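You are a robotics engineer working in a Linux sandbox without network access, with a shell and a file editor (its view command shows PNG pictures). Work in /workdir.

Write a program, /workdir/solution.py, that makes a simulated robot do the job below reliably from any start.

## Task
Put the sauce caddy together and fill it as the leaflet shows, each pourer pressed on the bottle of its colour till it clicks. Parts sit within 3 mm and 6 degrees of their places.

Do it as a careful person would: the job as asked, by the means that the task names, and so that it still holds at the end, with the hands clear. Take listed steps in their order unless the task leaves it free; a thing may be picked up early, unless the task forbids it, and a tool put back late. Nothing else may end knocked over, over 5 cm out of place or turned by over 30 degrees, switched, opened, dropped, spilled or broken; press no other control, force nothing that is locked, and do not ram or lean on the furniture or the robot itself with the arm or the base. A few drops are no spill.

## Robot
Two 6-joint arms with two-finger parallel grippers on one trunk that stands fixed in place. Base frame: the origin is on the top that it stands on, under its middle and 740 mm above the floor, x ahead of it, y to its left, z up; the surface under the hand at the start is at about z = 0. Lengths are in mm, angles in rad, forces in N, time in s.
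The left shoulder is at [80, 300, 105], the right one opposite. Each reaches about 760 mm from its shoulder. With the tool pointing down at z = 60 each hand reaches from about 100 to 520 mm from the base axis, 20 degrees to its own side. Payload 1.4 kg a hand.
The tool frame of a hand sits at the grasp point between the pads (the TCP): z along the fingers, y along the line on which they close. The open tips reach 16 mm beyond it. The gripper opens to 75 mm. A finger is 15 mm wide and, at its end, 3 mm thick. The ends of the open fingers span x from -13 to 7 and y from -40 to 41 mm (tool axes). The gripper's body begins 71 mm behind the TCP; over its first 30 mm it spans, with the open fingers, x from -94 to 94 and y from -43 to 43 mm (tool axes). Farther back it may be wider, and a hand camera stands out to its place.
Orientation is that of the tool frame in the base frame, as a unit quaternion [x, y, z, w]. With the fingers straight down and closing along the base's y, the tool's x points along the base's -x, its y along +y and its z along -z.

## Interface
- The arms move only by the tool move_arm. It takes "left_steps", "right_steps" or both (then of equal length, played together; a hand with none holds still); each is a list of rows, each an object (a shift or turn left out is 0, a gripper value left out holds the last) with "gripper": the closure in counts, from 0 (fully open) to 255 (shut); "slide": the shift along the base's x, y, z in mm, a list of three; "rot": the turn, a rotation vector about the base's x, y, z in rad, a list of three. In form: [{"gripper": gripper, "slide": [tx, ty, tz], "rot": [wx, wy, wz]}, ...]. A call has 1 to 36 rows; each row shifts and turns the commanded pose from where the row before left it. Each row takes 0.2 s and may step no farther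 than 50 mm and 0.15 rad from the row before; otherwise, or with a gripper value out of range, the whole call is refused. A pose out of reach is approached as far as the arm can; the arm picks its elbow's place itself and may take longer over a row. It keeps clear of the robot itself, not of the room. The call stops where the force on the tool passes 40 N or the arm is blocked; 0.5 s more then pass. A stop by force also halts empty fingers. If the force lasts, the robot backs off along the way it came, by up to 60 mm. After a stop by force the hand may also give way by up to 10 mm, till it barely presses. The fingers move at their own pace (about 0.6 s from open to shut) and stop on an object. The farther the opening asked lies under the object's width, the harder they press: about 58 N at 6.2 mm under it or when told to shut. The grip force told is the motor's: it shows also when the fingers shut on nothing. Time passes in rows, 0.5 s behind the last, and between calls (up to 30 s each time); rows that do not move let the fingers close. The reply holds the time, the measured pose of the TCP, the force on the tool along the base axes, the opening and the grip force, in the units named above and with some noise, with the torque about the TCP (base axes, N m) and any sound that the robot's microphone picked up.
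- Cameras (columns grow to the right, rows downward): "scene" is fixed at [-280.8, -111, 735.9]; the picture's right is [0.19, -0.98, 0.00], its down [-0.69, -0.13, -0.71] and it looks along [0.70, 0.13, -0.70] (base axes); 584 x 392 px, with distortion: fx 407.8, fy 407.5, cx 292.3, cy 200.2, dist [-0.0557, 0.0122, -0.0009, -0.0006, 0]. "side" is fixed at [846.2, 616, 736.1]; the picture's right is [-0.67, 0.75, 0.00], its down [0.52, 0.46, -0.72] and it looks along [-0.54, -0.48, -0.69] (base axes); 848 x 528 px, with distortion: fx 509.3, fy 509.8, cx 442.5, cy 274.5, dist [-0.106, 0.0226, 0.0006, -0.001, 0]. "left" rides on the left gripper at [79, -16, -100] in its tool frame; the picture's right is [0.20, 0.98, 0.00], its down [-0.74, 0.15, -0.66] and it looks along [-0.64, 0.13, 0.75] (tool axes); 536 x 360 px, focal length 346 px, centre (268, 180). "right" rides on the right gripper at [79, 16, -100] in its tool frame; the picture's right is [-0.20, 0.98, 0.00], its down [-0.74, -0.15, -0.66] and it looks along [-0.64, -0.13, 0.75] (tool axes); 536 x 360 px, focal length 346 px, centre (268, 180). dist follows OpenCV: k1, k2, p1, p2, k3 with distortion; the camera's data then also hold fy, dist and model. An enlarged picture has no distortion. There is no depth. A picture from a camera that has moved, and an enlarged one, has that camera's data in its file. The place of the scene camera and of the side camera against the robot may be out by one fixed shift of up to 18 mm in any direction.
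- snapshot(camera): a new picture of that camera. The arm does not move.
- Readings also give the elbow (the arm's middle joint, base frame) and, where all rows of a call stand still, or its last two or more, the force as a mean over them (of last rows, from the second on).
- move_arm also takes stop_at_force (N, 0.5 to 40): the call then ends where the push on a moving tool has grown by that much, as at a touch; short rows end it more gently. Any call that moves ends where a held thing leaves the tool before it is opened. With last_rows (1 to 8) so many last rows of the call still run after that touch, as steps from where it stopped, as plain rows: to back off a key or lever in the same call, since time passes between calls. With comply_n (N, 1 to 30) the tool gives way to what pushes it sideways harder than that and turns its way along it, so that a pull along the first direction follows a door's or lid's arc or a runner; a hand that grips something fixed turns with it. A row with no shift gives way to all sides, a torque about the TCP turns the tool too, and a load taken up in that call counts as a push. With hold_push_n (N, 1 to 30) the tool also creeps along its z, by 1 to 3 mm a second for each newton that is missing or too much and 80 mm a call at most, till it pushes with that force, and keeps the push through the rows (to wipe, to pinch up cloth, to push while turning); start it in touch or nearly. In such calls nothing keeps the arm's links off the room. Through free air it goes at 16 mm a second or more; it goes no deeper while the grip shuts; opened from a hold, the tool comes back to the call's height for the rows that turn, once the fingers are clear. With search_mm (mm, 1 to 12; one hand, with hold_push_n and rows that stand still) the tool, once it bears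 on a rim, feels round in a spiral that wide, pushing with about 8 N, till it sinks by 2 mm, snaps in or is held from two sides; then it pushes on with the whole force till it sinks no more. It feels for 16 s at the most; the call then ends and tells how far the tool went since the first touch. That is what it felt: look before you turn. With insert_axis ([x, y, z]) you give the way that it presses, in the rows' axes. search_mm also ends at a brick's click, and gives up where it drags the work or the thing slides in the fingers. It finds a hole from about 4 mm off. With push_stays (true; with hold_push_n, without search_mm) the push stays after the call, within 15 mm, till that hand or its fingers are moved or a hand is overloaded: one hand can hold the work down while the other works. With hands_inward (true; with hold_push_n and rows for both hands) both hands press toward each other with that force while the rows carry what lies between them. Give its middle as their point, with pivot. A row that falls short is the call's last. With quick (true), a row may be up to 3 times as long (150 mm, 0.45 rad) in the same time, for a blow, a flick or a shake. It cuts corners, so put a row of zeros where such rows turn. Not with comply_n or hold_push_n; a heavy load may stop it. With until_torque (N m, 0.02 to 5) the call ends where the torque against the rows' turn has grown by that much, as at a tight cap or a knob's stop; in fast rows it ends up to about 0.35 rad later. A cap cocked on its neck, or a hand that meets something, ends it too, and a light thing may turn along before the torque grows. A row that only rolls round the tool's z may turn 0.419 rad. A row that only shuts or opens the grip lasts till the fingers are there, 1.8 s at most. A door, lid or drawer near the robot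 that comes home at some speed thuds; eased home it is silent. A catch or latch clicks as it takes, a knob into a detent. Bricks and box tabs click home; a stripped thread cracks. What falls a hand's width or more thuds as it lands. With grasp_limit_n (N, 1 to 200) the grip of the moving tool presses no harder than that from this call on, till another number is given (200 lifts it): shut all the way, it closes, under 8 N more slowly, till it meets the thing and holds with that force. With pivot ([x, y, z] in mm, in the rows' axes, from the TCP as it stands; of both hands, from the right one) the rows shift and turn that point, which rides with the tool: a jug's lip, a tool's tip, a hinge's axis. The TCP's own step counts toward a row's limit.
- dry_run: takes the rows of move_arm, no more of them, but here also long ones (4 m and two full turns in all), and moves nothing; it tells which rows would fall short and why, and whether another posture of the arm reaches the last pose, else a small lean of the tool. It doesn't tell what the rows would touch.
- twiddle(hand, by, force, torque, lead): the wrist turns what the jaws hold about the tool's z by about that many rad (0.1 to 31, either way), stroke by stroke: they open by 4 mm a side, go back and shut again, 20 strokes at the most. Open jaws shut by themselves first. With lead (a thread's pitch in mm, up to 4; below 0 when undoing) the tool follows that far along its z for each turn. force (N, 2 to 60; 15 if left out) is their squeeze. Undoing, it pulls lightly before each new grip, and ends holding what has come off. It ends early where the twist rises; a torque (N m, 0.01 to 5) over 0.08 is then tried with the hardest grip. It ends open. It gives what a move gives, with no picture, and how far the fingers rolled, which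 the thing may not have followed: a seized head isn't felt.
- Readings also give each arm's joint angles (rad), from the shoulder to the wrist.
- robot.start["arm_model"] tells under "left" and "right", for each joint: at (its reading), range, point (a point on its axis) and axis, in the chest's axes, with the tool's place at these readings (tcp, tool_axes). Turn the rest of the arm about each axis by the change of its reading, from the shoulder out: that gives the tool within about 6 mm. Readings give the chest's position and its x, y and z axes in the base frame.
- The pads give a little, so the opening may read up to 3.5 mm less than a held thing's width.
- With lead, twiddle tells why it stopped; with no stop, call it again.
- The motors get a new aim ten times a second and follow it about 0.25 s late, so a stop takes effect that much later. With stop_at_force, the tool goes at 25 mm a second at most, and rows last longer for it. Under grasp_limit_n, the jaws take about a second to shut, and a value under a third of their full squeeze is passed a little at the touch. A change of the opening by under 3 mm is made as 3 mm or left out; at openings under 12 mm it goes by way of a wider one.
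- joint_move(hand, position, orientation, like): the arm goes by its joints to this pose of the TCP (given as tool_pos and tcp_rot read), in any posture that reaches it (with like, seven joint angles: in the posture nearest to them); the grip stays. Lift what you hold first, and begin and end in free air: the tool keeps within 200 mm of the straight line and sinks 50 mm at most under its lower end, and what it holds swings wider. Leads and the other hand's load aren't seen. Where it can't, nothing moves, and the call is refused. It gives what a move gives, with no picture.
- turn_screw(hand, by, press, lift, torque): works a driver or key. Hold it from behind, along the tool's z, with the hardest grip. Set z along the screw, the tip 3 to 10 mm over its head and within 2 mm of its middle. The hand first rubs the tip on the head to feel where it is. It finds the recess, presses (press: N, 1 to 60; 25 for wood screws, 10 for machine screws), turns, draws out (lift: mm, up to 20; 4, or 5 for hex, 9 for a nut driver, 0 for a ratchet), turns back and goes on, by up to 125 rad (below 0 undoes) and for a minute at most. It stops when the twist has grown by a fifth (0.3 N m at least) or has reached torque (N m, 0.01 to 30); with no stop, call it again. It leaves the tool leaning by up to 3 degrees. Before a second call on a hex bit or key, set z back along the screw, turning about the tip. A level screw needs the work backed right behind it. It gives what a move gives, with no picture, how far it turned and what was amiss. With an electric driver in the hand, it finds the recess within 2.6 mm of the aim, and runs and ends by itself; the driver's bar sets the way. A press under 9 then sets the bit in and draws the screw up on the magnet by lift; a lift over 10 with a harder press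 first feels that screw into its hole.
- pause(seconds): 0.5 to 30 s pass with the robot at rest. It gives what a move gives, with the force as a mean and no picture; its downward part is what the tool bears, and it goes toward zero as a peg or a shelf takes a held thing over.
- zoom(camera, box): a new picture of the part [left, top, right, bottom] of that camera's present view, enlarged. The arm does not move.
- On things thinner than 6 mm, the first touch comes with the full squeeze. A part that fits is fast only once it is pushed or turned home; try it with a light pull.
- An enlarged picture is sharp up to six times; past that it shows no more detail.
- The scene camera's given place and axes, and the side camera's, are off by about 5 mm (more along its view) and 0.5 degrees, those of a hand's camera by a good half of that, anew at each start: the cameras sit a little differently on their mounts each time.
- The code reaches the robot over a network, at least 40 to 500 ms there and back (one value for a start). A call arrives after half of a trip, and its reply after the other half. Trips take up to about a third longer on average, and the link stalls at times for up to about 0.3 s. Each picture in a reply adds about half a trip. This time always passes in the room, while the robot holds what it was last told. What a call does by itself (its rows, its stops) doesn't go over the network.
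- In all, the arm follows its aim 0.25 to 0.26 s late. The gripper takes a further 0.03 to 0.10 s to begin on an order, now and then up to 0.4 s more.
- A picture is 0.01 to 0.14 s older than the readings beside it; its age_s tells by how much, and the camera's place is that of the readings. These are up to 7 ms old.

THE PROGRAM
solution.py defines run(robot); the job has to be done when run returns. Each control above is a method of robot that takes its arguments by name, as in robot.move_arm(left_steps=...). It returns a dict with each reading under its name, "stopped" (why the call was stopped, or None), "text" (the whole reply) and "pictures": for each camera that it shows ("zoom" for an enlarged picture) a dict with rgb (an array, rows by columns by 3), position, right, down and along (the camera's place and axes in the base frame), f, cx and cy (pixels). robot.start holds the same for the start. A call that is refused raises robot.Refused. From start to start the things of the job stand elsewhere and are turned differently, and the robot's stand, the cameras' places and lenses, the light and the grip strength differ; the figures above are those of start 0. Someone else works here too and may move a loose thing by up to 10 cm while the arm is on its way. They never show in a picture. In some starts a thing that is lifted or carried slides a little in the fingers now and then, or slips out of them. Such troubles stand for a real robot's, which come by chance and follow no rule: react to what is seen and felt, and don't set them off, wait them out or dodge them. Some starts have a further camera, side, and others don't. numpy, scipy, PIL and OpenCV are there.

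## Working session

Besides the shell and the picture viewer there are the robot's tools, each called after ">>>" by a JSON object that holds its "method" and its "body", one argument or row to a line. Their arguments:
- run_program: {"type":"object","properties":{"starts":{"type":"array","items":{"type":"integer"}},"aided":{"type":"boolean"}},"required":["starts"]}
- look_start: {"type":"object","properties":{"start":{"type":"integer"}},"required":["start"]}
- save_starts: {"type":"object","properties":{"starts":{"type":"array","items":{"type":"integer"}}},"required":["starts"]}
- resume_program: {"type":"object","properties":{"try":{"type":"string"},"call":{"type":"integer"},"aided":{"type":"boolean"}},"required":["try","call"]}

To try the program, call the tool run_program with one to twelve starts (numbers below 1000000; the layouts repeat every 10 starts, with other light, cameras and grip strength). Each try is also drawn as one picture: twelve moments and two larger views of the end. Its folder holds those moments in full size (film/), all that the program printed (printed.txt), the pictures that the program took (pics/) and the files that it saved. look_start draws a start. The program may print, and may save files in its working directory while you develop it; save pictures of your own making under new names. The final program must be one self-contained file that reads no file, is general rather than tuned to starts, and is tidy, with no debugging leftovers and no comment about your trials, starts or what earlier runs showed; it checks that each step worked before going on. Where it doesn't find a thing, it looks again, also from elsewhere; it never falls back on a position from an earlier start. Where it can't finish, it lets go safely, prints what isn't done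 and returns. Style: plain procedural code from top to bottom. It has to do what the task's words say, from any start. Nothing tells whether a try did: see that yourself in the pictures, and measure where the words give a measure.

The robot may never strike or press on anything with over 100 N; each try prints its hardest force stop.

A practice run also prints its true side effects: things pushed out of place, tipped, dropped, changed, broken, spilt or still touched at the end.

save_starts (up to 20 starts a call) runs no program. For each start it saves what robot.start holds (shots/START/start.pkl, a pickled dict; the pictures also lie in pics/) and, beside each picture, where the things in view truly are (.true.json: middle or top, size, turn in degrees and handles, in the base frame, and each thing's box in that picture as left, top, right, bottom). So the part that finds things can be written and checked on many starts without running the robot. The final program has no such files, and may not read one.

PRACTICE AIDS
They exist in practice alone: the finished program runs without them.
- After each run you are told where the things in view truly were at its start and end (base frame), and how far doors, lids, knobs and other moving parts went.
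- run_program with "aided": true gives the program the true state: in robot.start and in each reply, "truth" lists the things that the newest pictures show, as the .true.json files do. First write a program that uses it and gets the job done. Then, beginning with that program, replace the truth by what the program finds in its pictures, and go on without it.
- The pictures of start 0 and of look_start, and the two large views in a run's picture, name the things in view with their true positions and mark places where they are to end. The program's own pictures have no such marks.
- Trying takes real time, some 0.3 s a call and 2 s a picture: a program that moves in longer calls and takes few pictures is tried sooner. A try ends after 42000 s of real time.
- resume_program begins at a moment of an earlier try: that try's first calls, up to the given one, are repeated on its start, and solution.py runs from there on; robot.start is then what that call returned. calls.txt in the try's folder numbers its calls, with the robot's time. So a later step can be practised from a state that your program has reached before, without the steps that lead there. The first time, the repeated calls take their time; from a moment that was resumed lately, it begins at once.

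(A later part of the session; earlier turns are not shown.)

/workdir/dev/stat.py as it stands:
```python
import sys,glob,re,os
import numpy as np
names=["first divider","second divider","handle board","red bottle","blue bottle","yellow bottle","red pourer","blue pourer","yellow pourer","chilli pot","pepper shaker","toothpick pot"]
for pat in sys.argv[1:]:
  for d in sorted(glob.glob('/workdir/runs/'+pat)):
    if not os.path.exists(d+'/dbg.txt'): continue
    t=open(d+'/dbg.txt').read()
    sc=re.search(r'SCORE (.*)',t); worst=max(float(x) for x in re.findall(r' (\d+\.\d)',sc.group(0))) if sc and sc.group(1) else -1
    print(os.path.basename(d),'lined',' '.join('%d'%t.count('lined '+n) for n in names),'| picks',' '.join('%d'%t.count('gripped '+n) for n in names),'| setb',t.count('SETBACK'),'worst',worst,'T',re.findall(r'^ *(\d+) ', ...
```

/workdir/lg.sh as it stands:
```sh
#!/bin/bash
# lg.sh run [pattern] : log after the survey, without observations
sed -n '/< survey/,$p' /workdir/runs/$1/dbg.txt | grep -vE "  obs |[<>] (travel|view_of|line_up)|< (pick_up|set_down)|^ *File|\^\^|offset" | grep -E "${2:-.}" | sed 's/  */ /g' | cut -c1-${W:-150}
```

>>> {"method": "run_program", "body": {
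  "starts": [110,111,112,113,114,115,116,117,118,119,121,123],
  "aided": true
}}

```text
start 110: the program ran to its end; ended at 849 s after 657 calls; force stops 0; side effects: none; picture: runs/028_start110/film.png
truly, at the start (base frame, mm): caddy middle [515.0, 100.0, 23.0], turned 48.0 degrees; divider middle [514.0, 443.0, 25.0], turned -157.0 degrees; divider middle [537.0, 388.0, 25.0], turned -157.0 degrees; handle board middle [560.0, 333.0, 80.0], turned -157.0 degrees; soy bottle middle [426.0, -61.0, 52.0], turned 59.0 degrees; vinegar bottle middle [196.0, -35.0, 52.0], turned 80.0 degrees; oil bottle middle [136.0, -142.0, 52.0], turned -58.0 degrees; chilli pot middle [23.0, 153.0, 39.0], turned -118.0 degrees; pepper shaker middle [165.0, 55.0, 39.0], turned -43.0 degrees; toothpick pot middle [301.0, 27.0, 35.0], turned -32.0 degrees; red pourer middle [290.0, 288.0, 15.0], turned -61.0 degrees; blue pourer middle [153.0, 206.0, 15.0], turned -45.0 degrees; yellow pourer middle [342.0, -16.0, 15.0], turned -40.0 degrees; divider holder middle [537.0, 388.0, 9.0], turned -157.0 degrees; leaflet middle [610.0, -106.0, 133.0], turned -135.0 degrees
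truly, at the end (base frame, mm): caddy middle [390.0, 200.0, 23.0], turned 16.0 degrees; divider middle [361.0, 192.0, 26.0], turned 106.0 degrees; divider middle [418.0, 209.0, 26.0], turned 106.0 degrees; handle board middle [389.0, 200.0, 81.0], turned -164.0 degrees; soy bottle middle [325.0, 212.0, 58.0], turned 75.0 degrees; vinegar bottle middle [380.0, 229.0, 58.0], turned 126.0 degrees; oil bottle middle [438.0, 244.0, 58.0], turned 18.0 degrees; chilli pot middle [341.0, 156.0, 45.0], turned -93.0 degrees; pepper shaker middle [397.0, 172.0, 45.0], turned -6.0 degrees; toothpick pot middle [454.0, 187.0, 41.0], turned -6.0 degrees; red pourer middle [325.0, 212.0, 112.0], turned -115.0 degrees; blue pourer middle [380.0, 229.0, 112.0], turned 10.0 degrees; yellow pourer middle [438.0, 244.0, 112.0], turned -31.0 degrees
The caddy is put together and filled.

start 111: the program ran to its end; ended at 1291 s after 945 calls; force stops 0; side effects: none; picture: runs/028_start111/film.png
truly, at the start (base frame, mm): caddy middle [453.0, -60.0, 23.0], turned 30.0 degrees; divider middle [747.0, -49.0, 25.0], turned 166.0 degrees; divider middle [732.0, -108.0, 25.0], turned 166.0 degrees; handle board middle [717.0, -166.0, 80.0], turned 166.0 degrees; soy bottle middle [89.0, -8.0, 52.0], turned -177.0 degrees; vinegar bottle middle [249.0, 49.0, 52.0], turned -118.0 degrees; oil bottle middle [201.0, -106.0, 52.0], turned -159.0 degrees; chilli pot middle [273.0, -204.0, 39.0], turned -128.0 degrees; pepper shaker middle [365.0, 96.0, 39.0], turned 12.0 degrees; toothpick pot middle [71.0, -101.0, 35.0], turned -26.0 degrees; red pourer middle [272.0, 159.0, 15.0], turned 152.0 degrees; blue pourer middle [544.0, 77.0, 15.0], turned 118.0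 degrees; yellow pourer middle [272.0, -36.0, 15.0], turned 123.0 degrees; leaflet middle [514.0, -360.0, 133.0], turned -178.0 degrees; divider holder middle [732.0, -108.0, 9.0], turned 166.0 degrees
truly, at the end (base frame, mm): caddy middle [410.0, -12.0, 23.0], turned 5.0 degrees; divider middle [380.0, -14.0, 26.0], turned -85.0 degrees; divider middle [440.0, -9.0, 26.0], turned -85.0 degrees; handle board middle [410.0, -12.0, 81.0], turned -175.0 degrees; soy bottle middle [349.0, 12.0, 58.0], turned -123.0 degrees; vinegar bottle middle [408.0, 16.0, 58.0], turned -97.0 degrees; oil bottle middle [466.0, 24.0, 58.0], turned -119.0 degrees; chilli pot middle [355.0, -46.0, 45.0], turned -123.0 degrees; pepper shaker middle [412.0, -41.0, 45.0], turned 127.0 degrees; toothpick pot middle [471.0, -36.0, 41.0], turned -71.0 degrees; red pourer middle [349.0, 12.0, 112.0], turned 136.0 degrees; blue pourer middle [408.0, 16.0, 112.0], turned 102.0 degrees; yellow pourer middle [466.0, 24.0, 112.0], turned 127.0 degrees
The caddy is put together and filled.

start 112: the program ran to its end; ended at 1140 s after 931 calls; force stops 0; side effects: none; picture: runs/028_start112/film.png
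truly, at the start (base frame, mm): caddy middle [334.0, 119.0, 23.0], turned 121.0 degrees; divider middle [508.0, 488.0, 25.0], turned -153.0 degrees; divider middle [535.0, 435.0, 25.0], turned -153.0 degrees; handle board middle [562.0, 381.0, 80.0], turned -153.0 degrees; soy bottle middle [436.0, 13.0, 52.0], turned 124.0 degrees; vinegar bottle middle [53.0, -70.0, 52.0], turned -40.0 degrees; oil bottle middle [455.0, 277.0, 52.0], turned 172.0 degrees; chilli pot middle [246.0, 28.0, 39.0], turned 139.0 degrees; pepper shaker middle [178.0, -92.0, 39.0], turned 116.0 degrees; toothpick pot middle [255.0, 328.0, 35.0], turned 64.0 degrees; red pourer middle [158.0, -10.0, 15.0], turned -81.0 degrees; blue pourer middle [348.0, 323.0, 15.0], turned 151.0 degrees; yellow pourer middle [351.0, -93.0, 15.0], turned 53.0 degrees; leaflet middle [567.0, -70.0, 133.0], turned -137.0 degrees; divider holder middle [535.0, 435.0, 9.0], turned -153.0 degrees
truly, at the end (base frame, mm): caddy middle [336.0, 120.0, 23.0], turned 121.0 degrees; divider middle [351.0, 94.0, 26.0], turned -149.0 degrees; divider middle [320.0, 145.0, 26.0], turned -149.0 degrees; handle board middle [335.0, 120.0, 81.0], turned 121.0 degrees; soy bottle middle [339.0, 54.0, 58.0], turned 125.0 degrees; vinegar bottle middle [309.0, 105.0, 58.0], turned -168.0 degrees; oil bottle middle [280.0, 155.0, 58.0], turned 133.0 degrees; chilli pot middle [390.0, 84.0, 45.0], turned -180.0 degrees; pepper shaker middle [361.0, 134.0, 45.0], turned 127.0 degrees; toothpick pot middle [330.0, 186.0, 41.0], turned 55.0 degrees; red pourer middle [339.0, 54.0, 112.0], turned -30.0 degrees; blue pourer middle [309.0, 105.0, 112.0], turned 92.0 degrees; yellow pourer middle [280.0, 155.0, 112.0], turned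 84.0 degrees
The caddy is put together and filled.

start 113: the program ran to its end; ended at 1679 s after 1291 calls; force stops 0; side effects: none; picture: runs/028_start113/film.png
truly, at the start (base frame, mm): caddy middle [437.0, 26.0, 23.0], turned -89.0 degrees; divider middle [715.0, 93.0, 25.0], turned 166.0 degrees; divider middle [701.0, 34.0, 25.0], turned 166.0 degrees; handle board middle [686.0, -24.0, 80.0], turned 166.0 degrees; soy bottle middle [306.0, -21.0, 52.0], turned 30.0 degrees; vinegar bottle middle [316.0, 73.0, 52.0], turned 111.0 degrees; oil bottle middle [211.0, -113.0, 52.0], turned -89.0 degrees; chilli pot middle [384.0, 201.0, 39.0], turned -35.0 degrees; pepper shaker middle [232.0, 119.0, 39.0], turned -113.0 degrees; toothpick pot middle [21.0, -151.0, 35.0], turned -124.0 degrees; red pourer middle [1.0, 92.0, 15.0], turned -65.0 degrees; blue pourer middle [160.0, 131.0, 15.0], turned 91.0 degrees; yellow pourer middle [185.0, 4.0, 15.0], turned -152.0 degrees; leaflet middle [354.0, -351.0, 133.0], turned -174.0 degrees; divider holder middle [701.0, 34.0, 9.0], turned 166.0 degrees
truly, at the end (base frame, mm): caddy middle [358.0, -54.0, 23.0], turned -140.0 degrees; divider middle [381.0, -35.0, 26.0], turned 129.0 degrees; divider middle [335.0, -73.0, 26.0], turned 129.0 degrees; handle board middle [358.0, -54.0, 81.0], turned -140.0 degrees; soy bottle middle [283.0, 157.0, 52.0], turned -130.0 degrees; vinegar bottle middle [376.0, -77.0, 58.0], turned 102.0 degrees; oil bottle middle [330.0, -113.0, 58.0], turned -107.0 degrees; chilli pot middle [384.0, 6.0, 45.0], turned -45.0 degrees; pepper shaker middle [339.0, -31.0, 45.0], turned -143.0 degrees; toothpick pot middle [293.0, -68.0, 41.0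], turned -134.0 degrees; red pourer middle [283.0, 157.0, 106.0], turned 58.0 degrees; blue pourer middle [376.0, -77.0, 112.0], turned 40.0 degrees; yellow pourer middle [330.0, -113.0, 112.0], turned 178.0 degrees; leaflet middle [354.0, -351.0, 133.0], turned -174.0 degrees
Gave up: it did not come right
Not done: red bottle

start 114: the program ran to its end; ended at 1515 s after 833 calls; force stops 0; side effects: none; picture: runs/028_start114/film.png
truly, at the start (base frame, mm): caddy middle [404.0, -106.0, 23.0], turned 50.0 degrees; divider middle [637.0, 119.0, 25.0], turned 176.0 degrees; divider middle [633.0, 59.0, 25.0], turned 176.0 degrees; handle board middle [629.0, -1.0, 80.0], turned 176.0 degrees; soy bottle middle [28.0, 104.0, 52.0], turned -68.0 degrees; vinegar bottle middle [242.0, -210.0, 52.0], turned -19.0 degrees; oil bottle middle [213.0, -121.0, 52.0], turned -84.0 degrees; chilli pot middle [190.0, 15.0, 39.0], turned 32.0 degrees; pepper shaker middle [46.0, -101.0, 39.0], turned -23.0 degrees; toothpick pot middle [347.0, 115.0, 35.0], turned -76.0 degrees; red pourer middle [258.0, 86.0, 15.0], turned -36.0 degrees; blue pourer middle [179.0, 78.0, 15.0], turned -166.0 degrees; yellow pourer middle [489.0, 119.0, 15.0], turned 116.0 degrees; leaflet middle [521.0, -377.0, 133.0], turned -176.0 degrees; divider holder middle [633.0, 59.0, 9.0], turned 176.0 degrees
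truly, at the end (base frame, mm): caddy middle [330.0, -100.0, 23.0], turned 69.0 degrees; divider middle [319.0, -127.0, 26.0], turned 159.0 degrees; divider middle [340.0, -73.0, 26.0], turned 159.0 degrees; handle board middle [330.0, -100.0, 81.0], turned 69.0 degrees; soy bottle middle [281.0, -144.0, 58.0], turned 110.0 degrees; vinegar bottle middle [301.0, -89.0, 58.0], turned -160.0 degrees; oil bottle middle [322.0, -35.0, 58.0], turned -85.0 degrees; chilli pot middle [337.0, -166.0, 45.0], turned 11.0 degrees; pepper shaker middle [356.0, -110.0, 45.0], turned -84.0 degrees; toothpick pot middle [378.0, -56.0, 41.0], turned -157.0 degrees; red pourer middle [281.0, -144.0, 112.0], turned -86.0 degrees; blue pourer middle [301.0, -89.0, 112.0], turned 173.0 degrees; yellow pourer middle [322.0, -35.0, 112.0], turned 95.0 degrees
The caddy is put together and filled.

start 115: the program ran to its end; ended at 1144 s after 927 calls; force stops 0; side effects: none; picture: runs/028_start115/film.png
truly, at the start (base frame, mm): caddy middle [428.0, 27.0, 23.0], turned -177.0 degrees; divider middle [640.0, 167.0, 25.0], turned -158.0 degrees; divider middle [662.0, 112.0, 25.0], turned -158.0 degrees; handle board middle [685.0, 56.0, 80.0], turned -158.0 degrees; soy bottle middle [289.0, -153.0, 52.0], turned -91.0 degrees; vinegar bottle middle [190.0, -256.0, 52.0], turned 95.0 degrees; oil bottle middle [201.0, -113.0, 52.0], turned 130.0 degrees; chilli pot middle [235.0, 41.0, 39.0], turned -162.0 degrees; pepper shaker middle [88.0, 87.0, 39.0], turned -136.0 degrees; toothpick pot middle [283.0, -57.0, 35.0], turned -60.0 degrees; red pourer middle [316.0, 301.0, 15.0], turned 126.0 degrees; blue pourer middle [410.0, 210.0, 15.0],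 turned -11.0 degrees; yellow pourer middle [204.0, -50.0, 15.0], turned 98.0 degrees; leaflet middle [567.0, -286.0, 133.0], turned -172.0 degrees; divider holder middle [662.0, 112.0, 9.0], turned -158.0 degrees
truly, at the end (base frame, mm): caddy middle [429.0, 29.0, 23.0], turned -177.0 degrees; divider middle [458.0, 30.0, 26.0], turned 93.0 degrees; divider middle [399.0, 27.0, 26.0], turned 93.0 degrees; handle board middle [429.0, 29.0, 81.0], turned -177.0 degrees; soy bottle middle [488.0, 2.0, 58.0], turned -88.0 degrees; vinegar bottle middle [430.0, 0.0, 58.0], turned 97.0 degrees; oil bottle middle [371.0, -4.0, 58.0], turned 154.0 degrees; chilli pot middle [485.0, 61.0, 45.0], turned -119.0 degrees; pepper shaker middle [426.0, 57.0, 45.0], turned -73.0 degrees; toothpick pot middle [370.0, 55.0, 41.0], turned -37.0 degrees; red pourer middle [488.0, 2.0, 112.0], turned 140.0 degrees; blue pourer middle [430.0, 0.0, 112.0], turned -88.0 degrees; yellow pourer middle [371.0, -4.0, 112.0], turned 81.0 degrees
The caddy is put together and filled.

start 116: the program ran to its end; ended at 971 s after 776 calls; force stops 0; side effects: none; picture: runs/028_start116/film.png
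truly, at the start (base frame, mm): caddy middle [455.0, 135.0, 23.0], turned 41.0 degrees; divider middle [491.0, 481.0, 25.0], turned -146.0 degrees; divider middle [525.0, 431.0, 25.0], turned -146.0 degrees; handle board middle [558.0, 381.0, 80.0], turned -146.0 degrees; soy bottle middle [146.0, 165.0, 52.0], turned -23.0 degrees; vinegar bottle middle [348.0, -230.0, 52.0], turned 59.0 degrees; oil bottle middle [172.0, -4.0, 52.0], turned 85.0 degrees; chilli pot middle [211.0, 58.0, 39.0], turned 53.0 degrees; pepper shaker middle [380.0, 323.0, 39.0], turned 126.0 degrees; toothpick pot middle [455.0, -185.0, 35.0], turned 93.0 degrees; red pourer middle [66.0, 147.0, 15.0], turned -40.0 degrees; blue pourer middle [345.0, 28.0, 15.0], turned -77.0 degrees; yellow pourer middle [420.0, -123.0, 15.0], turned 139.0 degrees; divider holder middle [525.0, 431.0, 9.0], turned -146.0 degrees; leaflet middle [689.0, -2.0, 133.0], turned -143.0 degrees
truly, at the end (base frame, mm): caddy middle [416.0, 153.0, 23.0], turned 41.0 degrees; divider middle [393.0, 134.0, 26.0], turned 131.0 degrees; divider middle [438.0, 173.0, 26.0], turned 131.0 degrees; handle board middle [416.0, 154.0, 81.0], turned -139.0 degrees; soy bottle middle [353.0, 137.0, 58.0], turned -72.0 degrees; vinegar bottle middle [397.0, 177.0, 58.0], turned 150.0 degrees; oil bottle middle [441.0, 214.0, 58.0], turned 155.0 degrees; chilli pot middle [390.0, 93.0, 45.0], turned 74.0 degrees; pepper shaker middle [434.0, 130.0, 45.0], turned 97.0 degrees; toothpick pot middle [479.0, 168.0, 41.0], turned -173.0 degrees; red pourer middle [353.0, 137.0, 112.0], turned 10.0 degrees; blue pourer middle [397.0, 177.0, 112.0], turned 154.0 degrees; yellow pourer middle [441.0, 214.0, 112.0], turned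 140.0 degrees
The caddy is put together and filled.

start 117: the program ran to its end; ended at 1308 s after 1318 calls; force stops 0; side effects: none; picture: runs/028_start117/film.png
truly, at the start (base frame, mm): caddy middle [401.0, -17.0, 23.0], turned 173.0 degrees; divider middle [725.0, 81.0, 25.0], turned 173.0 degrees; divider middle [717.0, 22.0, 25.0], turned 173.0 degrees; handle board middle [710.0, -38.0, 80.0], turned 173.0 degrees; soy bottle middle [575.0, -59.0, 52.0], turned -152.0 degrees; vinegar bottle middle [-64.0, -125.0, 52.0], turned -42.0 degrees; oil bottle middle [348.0, 111.0, 52.0], turned 15.0 degrees; chilli pot middle [181.0, -169.0, 39.0], turned -90.0 degrees; pepper shaker middle [117.0, -83.0, 39.0], turned -52.0 degrees; toothpick pot middle [204.0, 13.0, 35.0], turned -160.0 degrees; red pourer middle [53.0, 99.0, 15.0], turned 154.0 degrees; blue pourer middle [371.0, -143.0, 15.0], turned -154.0 degrees; yellow pourer middle [357.0, 223.0, 15.0], turned -7.0 degrees; leaflet middle [428.0, -352.0, 133.0], turned 178.0 degrees; divider holder middle [717.0, 22.0, 9.0], turned 173.0 degrees
truly, at the end (base frame, mm): caddy middle [403.0, -17.0, 23.0], turned 173.0 degrees; divider middle [432.0, -21.0, 26.0], turned 83.0 degrees; divider middle [373.0, -14.0, 26.0], turned 83.0 degrees; handle board middle [403.0, -17.0, 81.0], turned 173.0 degrees; soy bottle middle [457.0, -53.0, 58.0], turned -87.0 degrees; vinegar bottle middle [398.0, -47.0, 58.0], turned -158.0 degrees; oil bottle middle [340.0, -40.0, 58.0], turned -13.0 degrees; chilli pot middle [464.0, 5.0, 45.0], turned -57.0 degrees; pepper shaker middle [405.0, 11.0, 45.0], turned 2.0 degrees; toothpick pot middle [348.0, 18.0, 41.0], turned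 -178.0 degrees; red pourer middle [457.0, -53.0, 112.0], turned 87.0 degrees; blue pourer middle [398.0, -47.0, 112.0], turned -161.0 degrees; yellow pourer middle [340.0, -40.0, 112.0], turned -53.0 degrees; leaflet middle [428.0, -352.0, 133.0], turned 178.0 degrees
Gave up: the second divider can't be taken as it lies
Not done: second divider

start 118: the program ran to its end; ended at 1249 s after 751 calls; force stops 0; side effects: none; picture: runs/028_start118/film.png
truly, at the start (base frame, mm): caddy middle [293.0, 331.0, 23.0], turned -14.0 degrees; divider middle [566.0, 444.0, 25.0], turned -139.0 degrees; divider middle [605.0, 399.0, 25.0], turned -139.0 degrees; handle board middle [645.0, 354.0, 80.0], turned -139.0 degrees; soy bottle middle [185.0, -228.0, 52.0], turned 48.0 degrees; vinegar bottle middle [400.0, -38.0, 52.0], turned -152.0 degrees; oil bottle middle [390.0, 84.0, 52.0], turned -141.0 degrees; chilli pot middle [241.0, 0.0, 39.0], turned 52.0 degrees; pepper shaker middle [446.0, 29.0, 39.0], turned 134.0 degrees; toothpick pot middle [470.0, 131.0, 35.0], turned -105.0 degrees; red pourer middle [170.0, 98.0, 15.0], turned -116.0 degrees; blue pourer middle [345.0, -130.0, 15.0], turned 115.0 degrees; yellow pourer middle [268.0, 137.0, 15.0], turned 103.0 degrees; divider holder middle [605.0, 399.0, 9.0], turned -139.0 degrees; leaflet middle [584.0, -125.0, 133.0], turned -136.0 degrees
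truly, at the end (base frame, mm): caddy middle [293.0, 331.0, 23.0], turned -15.0 degrees; divider middle [265.0, 339.0, 26.0], turned -105.0 degrees; divider middle [322.0, 324.0, 26.0], turned -105.0 degrees; handle board middle [294.0, 332.0, 81.0], turned 165.0 degrees; soy bottle middle [243.0, 376.0, 58.0], turned 77.0 degrees; vinegar bottle middle [301.0, 361.0, 58.0], turned -96.0 degrees; oil bottle middle [358.0, 345.0, 58.0], turned -86.0 degrees; chilli pot middle [229.0, 317.0, 45.0], turned 127.0 degrees; pepper shaker middle [286.0, 303.0, 45.0], turned 179.0 degrees; toothpick pot middle [343.0, 287.0, 41.0], turned -149.0 degrees; red pourer middle [243.0, 376.0, 112.0], turned -34.0 degrees; blue pourer middle [301.0, 361.0, 112.0], turned -119.0 degrees; yellow pourer middle [358.0, 345.0, 112.0], turned 178.0 degrees
The caddy is put together and filled.

start 119: the program ran to its end; ended at 1043 s after 734 calls; force stops 0; side effects: none; picture: runs/028_start119/film.png
truly, at the start (base frame, mm): caddy middle [360.0, 129.0, 23.0], turned -56.0 degrees; divider middle [573.0, -75.0, 25.0], turned 172.0 degrees; divider middle [564.0, -134.0, 25.0], turned 172.0 degrees; handle board middle [556.0, -194.0, 80.0], turned 172.0 degrees; soy bottle middle [247.0, -195.0, 52.0], turned -156.0 degrees; vinegar bottle middle [65.0, -136.0, 52.0], turned -40.0 degrees; oil bottle middle [261.0, -118.0, 52.0], turned 24.0 degrees; chilli pot middle [-17.0, -217.0, 39.0], turned -143.0 degrees; pepper shaker middle [161.0, -56.0, 39.0], turned -10.0 degrees; toothpick pot middle [359.0, -107.0, 35.0], turned 80.0 degrees; red pourer middle [190.0, 109.0, 15.0], turned 178.0 degrees; blue pourer middle [143.0, 215.0, 15.0],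 turned -14.0 degrees; yellow pourer middle [294.0, -56.0, 15.0], turned 6.0 degrees; leaflet middle [352.0, -403.0, 133.0], turned 177.0 degrees; divider holder middle [564.0, -134.0, 9.0], turned 172.0 degrees
truly, at the end (base frame, mm): caddy middle [312.0, 115.0, 23.0], turned -82.0 degrees; divider middle [309.0, 144.0, 26.0], turned -172.0 degrees; divider middle [316.0, 86.0, 26.0], turned -172.0 degrees; handle board middle [312.0, 115.0, 81.0], turned -82.0 degrees; soy bottle middle [335.0, 178.0, 58.0], turned -178.0 degrees; vinegar bottle middle [342.0, 119.0, 58.0], turned 48.0 degrees; oil bottle middle [350.0, 61.0, 58.0], turned 31.0 degrees; chilli pot middle [276.0, 170.0, 45.0], turned -85.0 degrees; pepper shaker middle [283.0, 111.0, 45.0], turned 18.0 degrees; toothpick pot middle [292.0, 54.0, 41.0], turned 117.0 degrees; red pourer middle [335.0, 178.0, 112.0], turned -165.0 degrees; blue pourer middle [342.0, 119.0, 112.0], turned -7.0 degrees; yellow pourer middle [350.0, 61.0, 112.0], turned 24.0 degrees; leaflet middle [352.0, -403.0, 133.0], turned 177.0 degrees
The caddy is put together and filled.

start 121: the program ran to its end; ended at 1447 s after 986 calls; force stops 0; side effects: none; picture: runs/028_start121/film.png
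truly, at the start (base frame, mm): caddy middle [453.0, -60.0, 23.0], turned 30.0 degrees; divider middle [747.0, -49.0, 25.0], turned 166.0 degrees; divider middle [732.0, -108.0, 25.0], turned 166.0 degrees; handle board middle [717.0, -166.0, 80.0], turned 166.0 degrees; soy bottle middle [89.0, -8.0, 52.0], turned -177.0 degrees; vinegar bottle middle [249.0, 49.0, 52.0], turned -118.0 degrees; oil bottle middle [201.0, -106.0, 52.0], turned -159.0 degrees; chilli pot middle [273.0, -204.0, 39.0], turned -128.0 degrees; pepper shaker middle [365.0, 96.0, 39.0], turned 12.0 degrees; toothpick pot middle [71.0, -101.0, 35.0], turned -26.0 degrees; red pourer middle [272.0, 159.0, 15.0], turned 152.0 degrees; blue pourer middle [544.0, 77.0, 15.0], turned 118.0 degrees; yellow pourer middle [272.0, -36.0, 15.0], turned 123.0 degrees; leaflet middle [514.0, -360.0, 133.0], turned -178.0 degrees; divider holder middle [732.0, -108.0, 9.0], turned 166.0 degrees
truly, at the end (base frame, mm): caddy middle [369.0, -88.0, 23.0], turned 44.0 degrees; divider middle [347.0, -109.0, 26.0], turned 134.0 degrees; divider middle [390.0, -68.0, 26.0], turned 134.0 degrees; handle board middle [368.0, -89.0, 81.0], turned -136.0 degrees; soy bottle middle [305.0, -107.0, 58.0], turned -83.0 degrees; vinegar bottle middle [348.0, -66.0, 58.0], turned 167.0 degrees; oil bottle middle [391.0, -26.0, 58.0], turned 95.0 degrees; chilli pot middle [346.0, -149.0, 45.0], turned -134.0 degrees; pepper shaker middle [389.0, -109.0, 45.0], turned -102.0 degrees; toothpick pot middle [431.0, -67.0, 41.0], turned -84.0 degrees; red pourer middle [305.0, -107.0, 112.0], turned 95.0 degrees; blue pourer middle [348.0, -66.0, 112.0], turned 102.0 degrees; yellow pourer middle [391.0, -26.0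, 112.0], turned 97.0 degrees
The caddy is put together and filled.

start 123: the program ran to its end; ended at 1300 s after 1079 calls; force stops 0; side effects: none; picture: runs/028_start123/film.png
truly, at the start (base frame, mm): caddy middle [437.0, 26.0, 23.0], turned -89.0 degrees; divider middle [715.0, 93.0, 25.0], turned 166.0 degrees; divider middle [701.0, 34.0, 25.0], turned 166.0 degrees; handle board middle [686.0, -24.0, 80.0], turned 166.0 degrees; soy bottle middle [306.0, -21.0, 52.0], turned 30.0 degrees; vinegar bottle middle [316.0, 73.0, 52.0], turned 111.0 degrees; oil bottle middle [211.0, -113.0, 52.0], turned -89.0 degrees; chilli pot middle [384.0, 201.0, 39.0], turned -35.0 degrees; pepper shaker middle [232.0, 119.0, 39.0], turned -113.0 degrees; toothpick pot middle [21.0, -151.0, 35.0], turned -124.0 degrees; red pourer middle [1.0, 92.0, 15.0], turned -65.0 degrees; blue pourer middle [160.0, 131.0, 15.0], turned 91.0 degrees; yellow pourer middle [185.0, 4.0, 15.0], turned -152.0 degrees; leaflet middle [354.0, -351.0, 133.0], turned -174.0 degrees; divider holder middle [701.0, 34.0, 9.0], turned 166.0 degrees
truly, at the end (base frame, mm): caddy middle [388.0, -130.0, 23.0], turned -170.0 degrees; divider middle [417.0, -125.0, 26.0], turned 100.0 degrees; divider middle [359.0, -136.0, 26.0], turned 100.0 degrees; handle board middle [387.0, -131.0, 81.0], turned -170.0 degrees; soy bottle middle [452.0, -150.0, 58.0], turned 20.0 degrees; vinegar bottle middle [392.0, -159.0, 58.0], turned 46.0 degrees; oil bottle middle [335.0, -170.0, 58.0], turned -118.0 degrees; chilli pot middle [441.0, -93.0, 45.0], turned -57.0 degrees; pepper shaker middle [383.0, -101.0, 45.0], turned -123.0 degrees; toothpick pot middle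 [324.0, -112.0, 41.0], turned -144.0 degrees; red pourer middle [452.0, -150.0, 112.0], turned -174.0 degrees; blue pourer middle [392.0, -159.0, 112.0], turned 21.0 degrees; yellow pourer middle [335.0, -170.0, 112.0], turned 168.0 degrees; leaflet middle [354.0, -351.0, 133.0], turned -174.0 degrees
The caddy is put together and filled.
```

```bash
cd /workdir && for s in 113 117; do echo == $s; ./lg.sh 028_start$s 'SETBACK|JUMP|SCORE|INSPECT|guess|plan|lose|Error|placed' | cut -c1-140 | tail -45; done
```

```text
== 113
1053 plan pepper shaker right cost 2.2 tilt 20
1095 placed pepper shaker bel [-0.2 1.8 -0. ] lean 0.1 true [-0.1 1.3 0. ] tilt 0 0
1095 plan pepper shaker right cost 2.1 tilt 10
1116 placed pepper shaker bel [-0.3 1.6 0. ] lean 0.1 true [-1.1 1.3 0. ] tilt 0 0
1116 plan pepper shaker right cost 2.1 tilt 10
1137 placed pepper shaker bel [0.2 0.9 0. ] lean 0.1 true [-0.2 0.3 0. ] tilt 0 0
1137 plan toothpick pot right cost 1.1 tilt 0
1172 placed toothpick pot bel [-0.3 0.8 -0. ] lean 0.1 true [-0.8 1. -0. ] tilt 0 0
1205 INSPECT ['blue bottle'] [0.2 0.4 0.7 1.5 1.9 1.4 0. 0. 0. 0.2 0.9 1.4]
1205 plan blue bottle right cost 7.6 tilt 30
1240 placed blue bottle bel [-0.6 -0.1 0. ] lean 0.1 true [-0.8 -0.4 -0. ] tilt 0 0
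1269 INSPECT ['red bottle'] [0.2 0.2 1. 1.7 0.6 1.4 0. 0. 0. 0.3 0.8 1.3]
1269 plan red bottle right cost 12.3 tilt 10
1314 placed red bottle bel [-0.1 0.8 0. ] lean 0.0 true [0.1 1.5 0.3] tilt 0 0
1314 plan red bottle right cost 0.3 tilt 10
1336 placed red bottle bel [0.6 1. 0. ] lean 0.0 true [0.4 2. 0.3] tilt 0 0
1336 plan red bottle right cost 0.3 tilt 10
1360 placed red bottle bel [0.3 1.1 0. ] lean 0.0 true [0.9 1.6 0.3] tilt 0 0
1360 plan red bottle left cost 0.3 tilt 10
1391 placed red bottle bel [ 0.7 -1.9 -0. ] lean 0.0 true [ 1.4 -1.5 0.3] tilt 0 0
1391 plan red bottle left cost 0.3 tilt 10
1413 placed red bottle bel [ 1.6 0.1 -0. ] lean 0.0 true [ 1.4 -0.1 0.3] tilt 0 0
1413 plan red bottle left cost 0.3 tilt 10
1437 placed red bottle bel [-0.4 -0.4 -0. ] lean 0.0 true [ 0.4 -0.6 0.3] tilt 0 0
1437 plan red bottle left cost 0.3 tilt 10
1460 placed red bottle bel [-0.9 1.2 -0. ] lean 0.0 true [-0.6 -0.1 0.3] tilt 0 0
1460 plan red bottle left cost 0.3 tilt 10
1482 placed red bottle bel [-0.1 -0.9 -0. ] lean 0.0 true [ 0.2 -1.9 0.3] tilt 0 0
1482 plan red bottle left cost 0.3 tilt 10
1506 placed red bottle bel [-0.3 -0.5 -0. ] lean 0.0 true [ 0.2 -0.4 0.3] tilt 0 0
1506 plan red bottle left cost 0.3 tilt 10
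1529 placed red bottle bel [ 0.9 -1. -0. ] lean 0.0 true [ 2. -1.3 0.3] tilt 0 0
1529 plan red bottle left cost 0.3 tilt 10
1551 placed red bottle bel [ 0.1 -1.1 -0. ] lean 0.0 true [ 1.1 -1. 0.3] tilt 0 0
1551 plan red bottle left cost 0.3 tilt 10
1577 placed red bottle bel [ 1.2 -0.8 -0. ] lean 0.0 true [ 2.1 -2. 0.3] tilt 0 0
1577 plan red bottle left cost 0.3 tilt 10
1602 placed red bottle bel [ 0.4 -0.2 -0. ] lean 0.0 true [ 0.8 -0.8 0.3] tilt 0 0
1602 plan red bottle left cost 0.3 tilt 10
1629 placed red bottle bel [-0. -1. -0.] lean 0.0 true [ 0.4 -1.4 0.3] tilt 0 0
1629 plan red bottle left cost 0.3 tilt 10
1652 placed red bottle bel [ 0.7 0.4 -0. ] lean 0.0 true [0.6 0.3 0.3] tilt 0 0
1652 plan red bottle left cost 0.3 tilt 10
1675 placed red bottle bel [ 2. -0.4 -0. ] lean 0.0 true [2.2 0. 0.3] tilt 0 0
1679 SCORE fir 0.4 sec 0.4 han 0.0 red 240.2 blu 1.0 yel 2.3 red 240.2 blu 1.2 yel 2.4 chi 0.6 pep 0.4 too 1.6
== 117
1027 plan chilli pot left cost 2.7 tilt 30
1087 placed chilli pot bel [ 0.1 -0.1 0. ] lean 0.1 true [-0. -0.5 0.1] tilt 0 0
1087 plan pepper shaker left cost 1.6 tilt 10
1123 placed pepper shaker bel [-0.3 0.2 0. ] lean 0.0 true [-0.4 -1.3 0. ] tilt 0 0
1123 plan toothpick pot right cost 1.4 tilt 10
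1167 placed toothpick pot bel [-1. 2.4 -0. ] lean 0.0 true [-0.8 1.8 -0. ] tilt 0 0
1167 plan toothpick pot left cost 2.3 tilt 30
1204 placed toothpick pot bel [ 0.4 -2.3 0. ] lean 0.1 true [ 0.2 -3.1 -0. ] tilt 0 0
1204 plan toothpick pot left cost 2.8 tilt 40
1227 placed toothpick pot bel [ 0.6 -0.1 0. ] lean 0.1 true [ 0.2 -1.1 -0.1] tilt 0 0
1253 INSPECT ['second divider'] [0.4 8.2 0.7 0.4 1.4 0.4 0. 0. 0. 0.1 0.6 0.5]
1253 plan hold second divider None cost inf instead of inf
1253 SETBACK the second divider can't be taken as it lies
1263 JUMP second divider [4.9 0.2 8.6] on caddy at [373.0, -14.0, 26.0] tilt 0
1263 plan hold second divider None cost inf instead of inf
1263 SETBACK the second divider can't be taken as it lies
1263 plan hold second divider None cost inf instead of inf
1263 SETBACK the second divider can't be taken as it lies
1263 plan hold second divider None cost inf instead of inf
1263 SETBACK the second divider can't be taken as it lies
1263 plan hold second divider None cost inf instead of inf
1263 SETBACK the second divider can't be taken as it lies
1263 plan hold second divider None cost inf instead of inf
1263 SETBACK the second divider can't be taken as it lies
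1263 plan hold second divider None cost inf instead of inf
1263 SETBACK the second divider can't be taken as it lies
1263 plan hold second divider None cost inf instead of inf
1263 SETBACK the second divider can't be taken as it lies
1263 plan hold second divider None cost inf instead of inf
1263 SETBACK the second divider can't be taken as it lies
1263 plan hold second divider None cost inf instead of inf
1263 SETBACK the second divider can't be taken as it lies
1263 plan hold second divider None cost inf instead of inf
1263 SETBACK the second divider can't be taken as it lies
1263 plan hold second divider None cost inf instead of inf
1263 SETBACK the second divider can't be taken as it lies
1263 plan hold second divider None cost inf instead of inf
1263 SETBACK the second divider can't be taken as it lies
1263 plan hold second divider None cost inf instead of inf
1263 SETBACK the second divider can't be taken as it lies
1263 plan hold second divider None cost inf instead of inf
1263 SETBACK the second divider can't be taken as it lies
1263 plan hold second divider None cost inf instead of inf
1263 SETBACK the second divider can't be taken as it lies
1263 SCORE fir 0.5 sec 0.9 han 0.0 red 1.1 blu 1.6 yel 1.2 red 1.2 blu 1.7 yel 1.3 chi 1.2 pep 2.0 too 1.5
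```

```bash
cd /workdir && for s in 110 111 112 114 115 116 118 119 121 123; do echo == $s; ./lg.sh 028_start$s 'SETBACK|JUMP|SCORE|INSPECT|guess|lose |Error' | cut -c1-130; done
```

```text
== 110
 588 JUMP yellow pourer [63.3 74. 0. ] on None at [405.0, 58.0, 15.0] tilt 0
 596 SETBACK the fingers missed the yellow pourer
 622 > lose yellow pourer
 622 < lose None cpu 0.0
 641 guess yellow pourer None lean 0 [404.2 58.4 0.1] 0.8341498511784577
 649 JUMP yellow pourer [-63.1 -74.2 -0. ] on None at [405.0, 58.0, 15.0] tilt 0
 842 INSPECT [] [0.1 0.4 0.3 0.5 1.2 0.7 0. 0. 0. 0.7 0.9 1. ]
 849 SCORE fir 0.7 sec 0.9 han 1.0 red 0.2 blu 2.0 yel 0.9 red 0.5 blu 2.0 yel 1.0 chi 0.7 pep 1.2 too 1.2
== 111
 245 JUMP handle board [-1. 15. 0.] on holder at [642.0, -198.0, 80.0] tilt 6
 360 JUMP handle board [ 0.4 -6.5 0.1] on holder at [644.0, -197.0, 80.0] tilt 6
 592 JUMP blue bottle [-1.2 0.5 -6. ] on left at [407.0, 29.0, 105.0] tilt 1
 594 JUMP blue bottle [-0.5 -0.6 5.2] on left at [407.0, 20.0, 103.0] tilt 1
 810 JUMP blue bottle [-1. 4. 3.] on caddy at [406.0, 20.0, 60.0] tilt 1
 890 JUMP yellow bottle [-4. -3. 2.] on caddy at [463.0, 19.0, 59.0] tilt 2
1090 INSPECT ['blue bottle'] [0.6 0.2 0.4 0.6 1.6 1.4 0. 0. 0. 1. 0.6 0.2]
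1155 INSPECT ['blue bottle'] [0.7 0.4 0.3 0.6 1.9 1.5 0. 0. 0. 0.9 0.6 0.5]
1216 INSPECT ['blue bottle'] [0.7 0.4 0.3 0.6 1.9 1.4 0. 0. 0. 0.9 0.6 0.5]
1284 INSPECT [] [0.7 0.4 0.3 0.6 1.2 1.5 0. 0. 0. 1. 0.5 0.5]
1291 SCORE fir 0.8 sec 0.7 han 0.0 red 0.4 blu 1.5 yel 1.5 red 0.7 blu 1.6 yel 1.6 chi 1.3 pep 0.7 too 0.4
== 112
 998 INSPECT ['red bottle', 'blue bottle'] [0.4 0.6 0.3 1.6 1.7 0.9 0. 0. 0. 0.8 0.7 0.6]
1132 INSPECT [] [0.5 0.5 0.5 1.4 1.1 0.7 0. 0. 0. 0.9 0.7 0.6]
1139 SCORE fir 0.7 sec 0.9 han 1.0 red 2.1 blu 1.7 yel 0.5 red 2.2 blu 1.8 yel 0.7 chi 1.8 pep 1.2 too 0.9
== 114
 845 JUMP red pourer [ -2. -54. 0.] on None at [256.0, 32.0, 15.0] tilt 0
 852 JUMP red pourer [ 1.6 53.6 -0.2] on None at [256.0, 32.0, 15.0] tilt 0
1020 JUMP blue bottle [-6. 0. 2.] on caddy at [297.0, -90.0, 60.0] tilt 1
1417 INSPECT ['yellow bottle'] [0.3 0.4 0.7 0.7 0.9 1.6 0. 0. 0. 1. 1. 0.1]
1505 INSPECT [] [0.3 0.5 0.6 0.9 1. 1. 0. 0. 0. 1.1 1.1 0.2]
1514 SCORE fir 0.7 sec 0.8 han 0.0 red 0.6 blu 1.5 yel 1.7 red 0.8 blu 1.6 yel 1.8 chi 0.7 pep 1.6 too 0.9
== 115
 573 JUMP red bottle [-5. 4. 2.] on caddy at [484.0, 5.0, 60.0] tilt 2
 949 INSPECT ['blue bottle', 'pepper shaker'] [0.5 0.4 0.2 1. 1.8 0.7 0. 0. 0. 1.2 1.5 0.9]
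1014 INSPECT ['blue bottle', 'pepper shaker'] [0.4 0.3 0.4 1.1 1.8 0.8 0. 0. 0. 1.2 1.6 0.9]
1136 INSPECT [] [0.3 0.6 0.4 1.2 0.8 0.8 0. 0. 0. 1.1 1.2 1. ]
1144 SCORE fir 0.7 sec 0.7 han 0.0 red 1.6 blu 0.7 yel 0.8 red 1.7 blu 0.9 yel 0.9 chi 1.5 pep 2.1 too 1.5
== 116
 792 JUMP toothpick pot [-54. 63. 0.] on None at [401.0, -122.0, 35.0] tilt 0
 792 SETBACK the toothpick pot is not where it was
 821 > lose toothpick pot
 821 < lose None cpu 0.0
 840 guess toothpick pot None lean 0 [ 396.1 -117.5 -0.3] 0.839080065211287
 846 JUMP toothpick pot [ 54.7 -63.8 0.2] on None at [401.0, -122.0, 35.0] tilt 0
 919 JUMP toothpick pot [-4.7 1.7 -0. ] on caddy at [484.0, 167.0, 41.0] tilt 0
 964 INSPECT [] [0.5 0.6 0.1 0.9 1.3 0.7 0. 0. 0. 0.4 1.3 1.2]
 971 SCORE fir 0.8 sec 0.7 han 1.0 red 1.0 blu 1.8 yel 0.2 red 1.1 blu 1.8 yel 0.5 chi 1.3 pep 1.5 too 1.7
== 118
 794 JUMP yellow pourer [-35. -51. 0.] on None at [233.0, 86.0, 15.0] tilt 0
 794 SETBACK the yellow pourer is not where it was
 801 JUMP yellow pourer [ -7. -11. 0.] on None at [226.0, 75.0, 15.0] tilt 0
 836 > lose yellow pourer
 836 < lose None cpu 0.0
 865 guess yellow pourer None lean 0 [224.2 75.6 0.6] 0.8327053035608775
 875 JUMP yellow pourer [42.7 62.3 -0.5] on None at [226.0, 75.0, 15.0] tilt 0
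1157 INSPECT ['blue bottle'] [0.2 0.3 0.8 1.2 1.8 0.7 0. 0. 0. 1.1 0.2 1.2]
1240 INSPECT [] [0.3 0.3 0.9 1.3 0.5 0.8 0. 0. 0. 1.1 0.1 1.2]
1248 SCORE fir 0.6 sec 0.8 han 1.4 red 1.4 blu 1.5 yel 0.9 red 1.5 blu 1.6 yel 1.0 chi 1.0 pep 0.8 too 0.7
== 119
 920 INSPECT ['pepper shaker'] [0.8 0.5 0.9 0.7 0.8 0.4 0. 0. 0. 0.7 1.7 0.8]
1035 INSPECT [] [0.9 0.5 0.5 0.8 1.1 0.3 0. 0. 0. 0.7 1.1 0.5]
1043 SCORE fir 1.1 sec 0.2 han 0.0 red 2.1 blu 0.8 yel 0.7 red 2.1 blu 0.9 yel 0.8 chi 1.6 pep 0.2 too 1.8
== 121
 414 JUMP handle board [-1.7 -7. 0.1] on holder at [643.0, -195.0, 80.0] tilt 6
 846 JUMP blue bottle [-4. 5. 1.] on caddy at [347.0, -64.0, 59.0] tilt 2
 846 JUMP blue pourer [-1.5 1.2 -4.6] on left at [348.0, -65.0, 113.0] tilt 2
1044 JUMP pepper shaker [ 50.8 33.8 -17.5] on left at [300.0, 59.0, 39.0] tilt 0
1044 > lose pepper shaker
1044 < lose None cpu 0.0
1046 SETBACK the pepper shaker slipped out
1076 guess pepper shaker None lean 1 [298.7 53. -0.1] 0.7846955125399027
1081 JUMP pepper shaker [-49.9 -33.2 17.4] on None at [300.0, 59.0, 39.0] tilt 0
1140 JUMP toothpick pot [ 64. -41. 0.] on None at [135.0, -142.0, 35.0] tilt 0
1140 SETBACK the toothpick pot is not where it was
1177 > lose toothpick pot
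1177 < lose None cpu 0.0
1196 guess toothpick pot None lean 0 [ 133.5 -148.1 0.1] 0.8315311196355087
1200 JUMP toothpick pot [-63.7 41.1 -0.1] on None at [135.0, -142.0, 35.0] tilt 0
1267 INSPECT ['red bottle'] [0.4 0.2 0.7 1.7 0.8 0.2 0. 0. 0. 1.1 0.4 1.3]
1366 INSPECT ['red bottle'] [0.4 0.2 0.8 1.8 1.1 0.3 0. 0. 0. 1.2 0.1 1.4]
1438 INSPECT [] [0.4 0.2 0.8 0.9 1.1 0.4 0. 0. 0. 1.2 0.2 1.3]
1446 SCORE fir 0.9 sec 0.5 han 1.4 red 1.3 blu 0.9 yel 0.2 red 1.4 blu 1.1 yel 0.5 chi 1.6 pep 0.5 too 1.5
== 123
 237 JUMP first divider [ 2. 5.4 -3.5] on left at [418.0, -116.0, 79.0] tilt 2
 239 JUMP first divider [-2.5 -4. 3.7] on left at [416.0, -120.0, 71.0] tilt 0
 574 JUMP blue bottle [ 1.2 0.7 -9.9] on right at [183.0, -210.0, 52.0] tilt 0
 583 JUMP blue bottle [1.1 3.3 8.7] on right at [392.0, -155.0, 102.0] tilt 1
 590 JUMP blue bottle [-0.8 -6.7 4.3] on right at [392.0, -155.0, 63.0] tilt 6
 601 JUMP blue bottle [ 0. -4.8 -1.6] on caddy at [392.0, -165.0, 58.0] tilt 0
 605 JUMP caddy [-0.1 6.7 0.2] on None at [387.0, -132.0, 23.0] tilt 0
 605 JUMP first divider [-0. 6.1 0.2] on caddy at [416.0, -127.0, 26.0] tilt 0
 605 JUMP second divider [-0.2 7.3 0.2] on caddy at [358.0, -137.0, 26.0] tilt 0
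 605 JUMP handle board [-0.1 6.8 0.2] on caddy at [386.0, -132.0, 81.0] tilt 0
 605 JUMP red bottle [-0.5 5.4 0.2] on caddy at [451.0, -150.0, 58.0] tilt 0
 605 JUMP blue bottle [-1.7 8.7 0.3] on caddy at [392.0, -165.0, 58.0] tilt 0
1010 JUMP blue bottle [-1. -5. 2.] on caddy at [394.0, -163.0, 59.0] tilt 1
1292 INSPECT [] [0.4 0.3 0.3 1.4 0.6 0.4 0. 0. 0. 1.4 0.6 1. ]
1300 SCORE fir 0.1 sec 0.9 han 1.4 red 1.4 blu 1.1 yel 0.7 red 1.5 blu 1.2 yel 0.9 chi 2.3 pep 0.1 too 1.1
```

```bash
cd /workdir; cat dev/t41.py; cd dev; python3 t41.py '02[78]*' 2>&1 | tail -20 | cut -c1-170; python3 stat.py '028*' | cut -c1-170
```

```text
from off import *
import os,sys
E={};TT={}
for d in sorted(glob.glob('/workdir/runs/'+(sys.argv[1] if len(sys.argv)>1 else '0[12][0-9]')+'_start*')):
    if not os.path.exists(d+'/end.pkl') or 'filled' not in open(d+'/printed.txt').read(): continue
    run=d.split('/')[-1]; last=int(sorted(glob.glob(d+'/p[0-9]*.pkl'))[-1][-7:-4]); load(run,last); tr=pic(d,last)['truth']
    b,c,ro,_=pickle.load(open(d+'/end.pkl','rb')); belief.update(b); rests_on.update(ro); covariance[:]=c
    T={t['name']:t for t in tr}
    if 'caddy' not in T: continue
    # heading: belief is steadier than the rounded truth
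    hb=np.degrees(heading(pose_of('caddy'))); C=shift(*T['caddy']['centre'][:2],0)@rot(Z,np.radians(T['caddy']['yaw'])); o=[]
    for n in BOTTLES+POTS:
        if TN.get(n,n) not in T: continue
        t=apply(inv(C),np.array([T[TN.get(n,n)]['centre']],float))[0,:2]; e=belief[n][:2,3]-t; E.setdefault(n,[]).append(e); TT.setdefault(n,[]).append(t-PLACES[n][1][:2,3]); o.append('%4.1f,%4.1f'%tuple(e))
    print(run,len(rig['fixed']),' | '.join(o),'sig',np.sqrt(np.diag(covariance)[SPAN['chilli pot']][:2]))
for n in E: e=np.array(E[n]); t=np.array(TT[n]); print(n,'belief-true mean',e.mean(0),'sd',e.std(0),' true off mean',t.mean(0),'sd',t.std(0),'max %.1f'%length(t).max())
027_start21 2  0.1, 0.1 |  0.5,-0.7 |  0.8,-0.3 | -0.1,-0.2 | -0.4,-1.0 |  0.2,-1.2 sig [0.25 0.25]
027_start22 2 -0.2,-0.6 |  0.2, 0.1 |  0.3, 0.4 | -0.4,-1.0 |  0.2,-0.9 | -0.1,-0.0 sig [0.23 0.29]
027_start23 2 -0.4,-0.6 | -0.3, 0.1 |  0.2, 0.4 | -0.2,-1.1 | -0.2,-0.7 |  1.0,-0.0 sig [0.24 0.21]
028_start110 2 -0.1,-0.3 |  0.9,-0.3 |  0.1, 0.1 | -0.4,-0.6 |  0.1,-0.9 |  1.1,-0.4 sig [0.25 0.23]
028_start111 2 -0.5,-0.3 | -0.3, 0.2 | -0.5,-0.1 | -0.3,-0.5 |  0.0,-0.4 | -0.1,-0.6 sig [0.26 0.23]
028_start112 2  0.2,-1.0 |  0.1,-1.3 | -0.3,-0.9 | -0.3,-0.9 |  0.7,-1.6 | -0.3,-1.1 sig [0.25 0.25]
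028_start114 2  0.0, 0.3 |  0.1,-0.5 |  0.3,-0.7 | -0.2,-0.3 |  0.7,-0.9 |  0.9,-0.4 sig [0.24 0.24]
028_start115 2 -0.3,-0.5 | -0.2,-0.3 |  0.1,-0.1 | -0.7,-1.3 | -0.4,-0.9 |  0.6,-0.9 sig [0.26 0.25]
028_start116 2 -0.8,-0.6 | -0.5,-0.2 | -0.2, 0.5 | -0.0,-0.9 |  0.3,-0.8 |  0.7,-0.3 sig [0.26 0.24]
028_start118 2 -0.3,-0.7 | -0.0,-1.1 |  0.2,-1.5 | -0.4,-0.4 | -0.5,-0.7 | -0.5,-1.2 sig [0.23 0.26]
028_start119 2 -0.4,-1.4 | -0.0, 0.4 |  0.5,-0.8 |  0.6,-0.8 |  0.7,-1.2 |  0.8,-1.2 sig [0.22 0.23]
028_start121 2 -0.1,-0.5 |  0.2, 0.1 |  0.1, 0.5 |  0.1,-0.4 |  0.0,-0.5 |  0.0,-0.2 sig [0.28 0.24]
028_start123 2 -0.6,-0.6 | -1.0,-0.4 |  0.1,-0.4 | -0.1,-0.9 |  0.1,-0.7 |  0.0,-0.5 sig [0.25 0.24]
red bottle belief-true mean [-0.26 -0.52] sd [0.26 0.42]  true off mean [0.2 0.6] sd [0.66 0.93] max 2.1
blue bottle belief-true mean [-0.04 -0.29] sd [0.44 0.49]  true off mean [0.15 0.41] sd [0.92 0.93] max 2.0
yellow bottle belief-true mean [ 0.14 -0.23] sd [0.32 0.61]  true off mean [-0.22  0.5 ] sd [0.6 0.7] max 1.9
chilli pot belief-true mean [-0.2  -0.71] sd [0.3  0.33]  true off mean [0.31 1.07] sd [0.57 0.99] max 2.4
pepper shaker belief-true mean [ 0.11 -0.85] sd [0.39 0.29]  true off mean [-0.24  0.72] sd [0.79 0.56] max 2.1
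toothpick pot belief-true mean [ 0.33 -0.61] sd [0.52 0.43]  true off mean [-0.35  0.29] sd [0.87 0.71] max 1.8
028_start110 lined 1 1 1 1 1 1 1 1 1 1 1 1 | picks 1 1 1 1 1 1 1 1 2 1 1 1 | setb 1 worst 2.0 T 849 
028_start111 lined 1 1 2 1 1 1 1 1 1 1 1 1 | picks 1 1 1 2 5 1 1 1 1 1 1 1 | setb 0 worst 1.6 T 1291 
028_start112 lined 1 1 1 1 1 1 1 3 1 1 1 1 | picks 1 1 1 3 6 1 1 1 1 1 1 1 | setb 0 worst 2.2 T 1139 
028_start113 lined 1 1 1 19 2 2 1 2 1 1 2 1 | picks 1 1 1 20 3 3 1 1 1 1 4 1 | setb 1 worst 240.2 T 1679 
028_start114 lined 1 1 1 1 1 1 1 1 1 1 1 2 | picks 1 1 1 4 1 2 1 1 1 1 1 2 | setb 0 worst 1.8 T 1514 
028_start115 lined 1 1 1 2 1 1 1 2 1 2 1 1 | picks 1 1 1 1 3 1 1 2 1 1 3 2 | setb 0 worst 2.1 T 1144 
028_start116 lined 1 1 1 1 2 1 1 1 1 1 1 2 | picks 1 1 1 1 2 2 1 1 1 1 1 3 | setb 1 worst 1.8 T 971 
028_start117 lined 1 4 1 1 1 1 2 1 5 2 1 1 | picks 1 1 1 3 1 1 1 1 1 1 1 3 | setb 16 worst 2.0 T 1263 
028_start118 lined 1 1 1 1 2 1 1 1 1 1 1 1 | picks 1 1 1 1 3 2 1 1 1 1 1 1 | setb 1 worst 1.6 T 1248 
028_start119 lined 1 1 1 1 1 1 1 1 2 1 1 1 | picks 1 1 1 1 1 1 1 1 1 1 3 1 | setb 0 worst 2.1 T 1043 
028_start121 lined 1 1 1 1 2 1 1 1 1 1 1 1 | picks 1 1 1 5 3 1 1 1 1 1 2 1 | setb 2 worst 1.6 T 1446 
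028_start123 lined 1 1 2 2 2 1 3 8 1 1 2 1 | picks 1 1 1 2 3 1 1 1 1 1 3 2 | setb 0 worst 2.3 T 1300 
```

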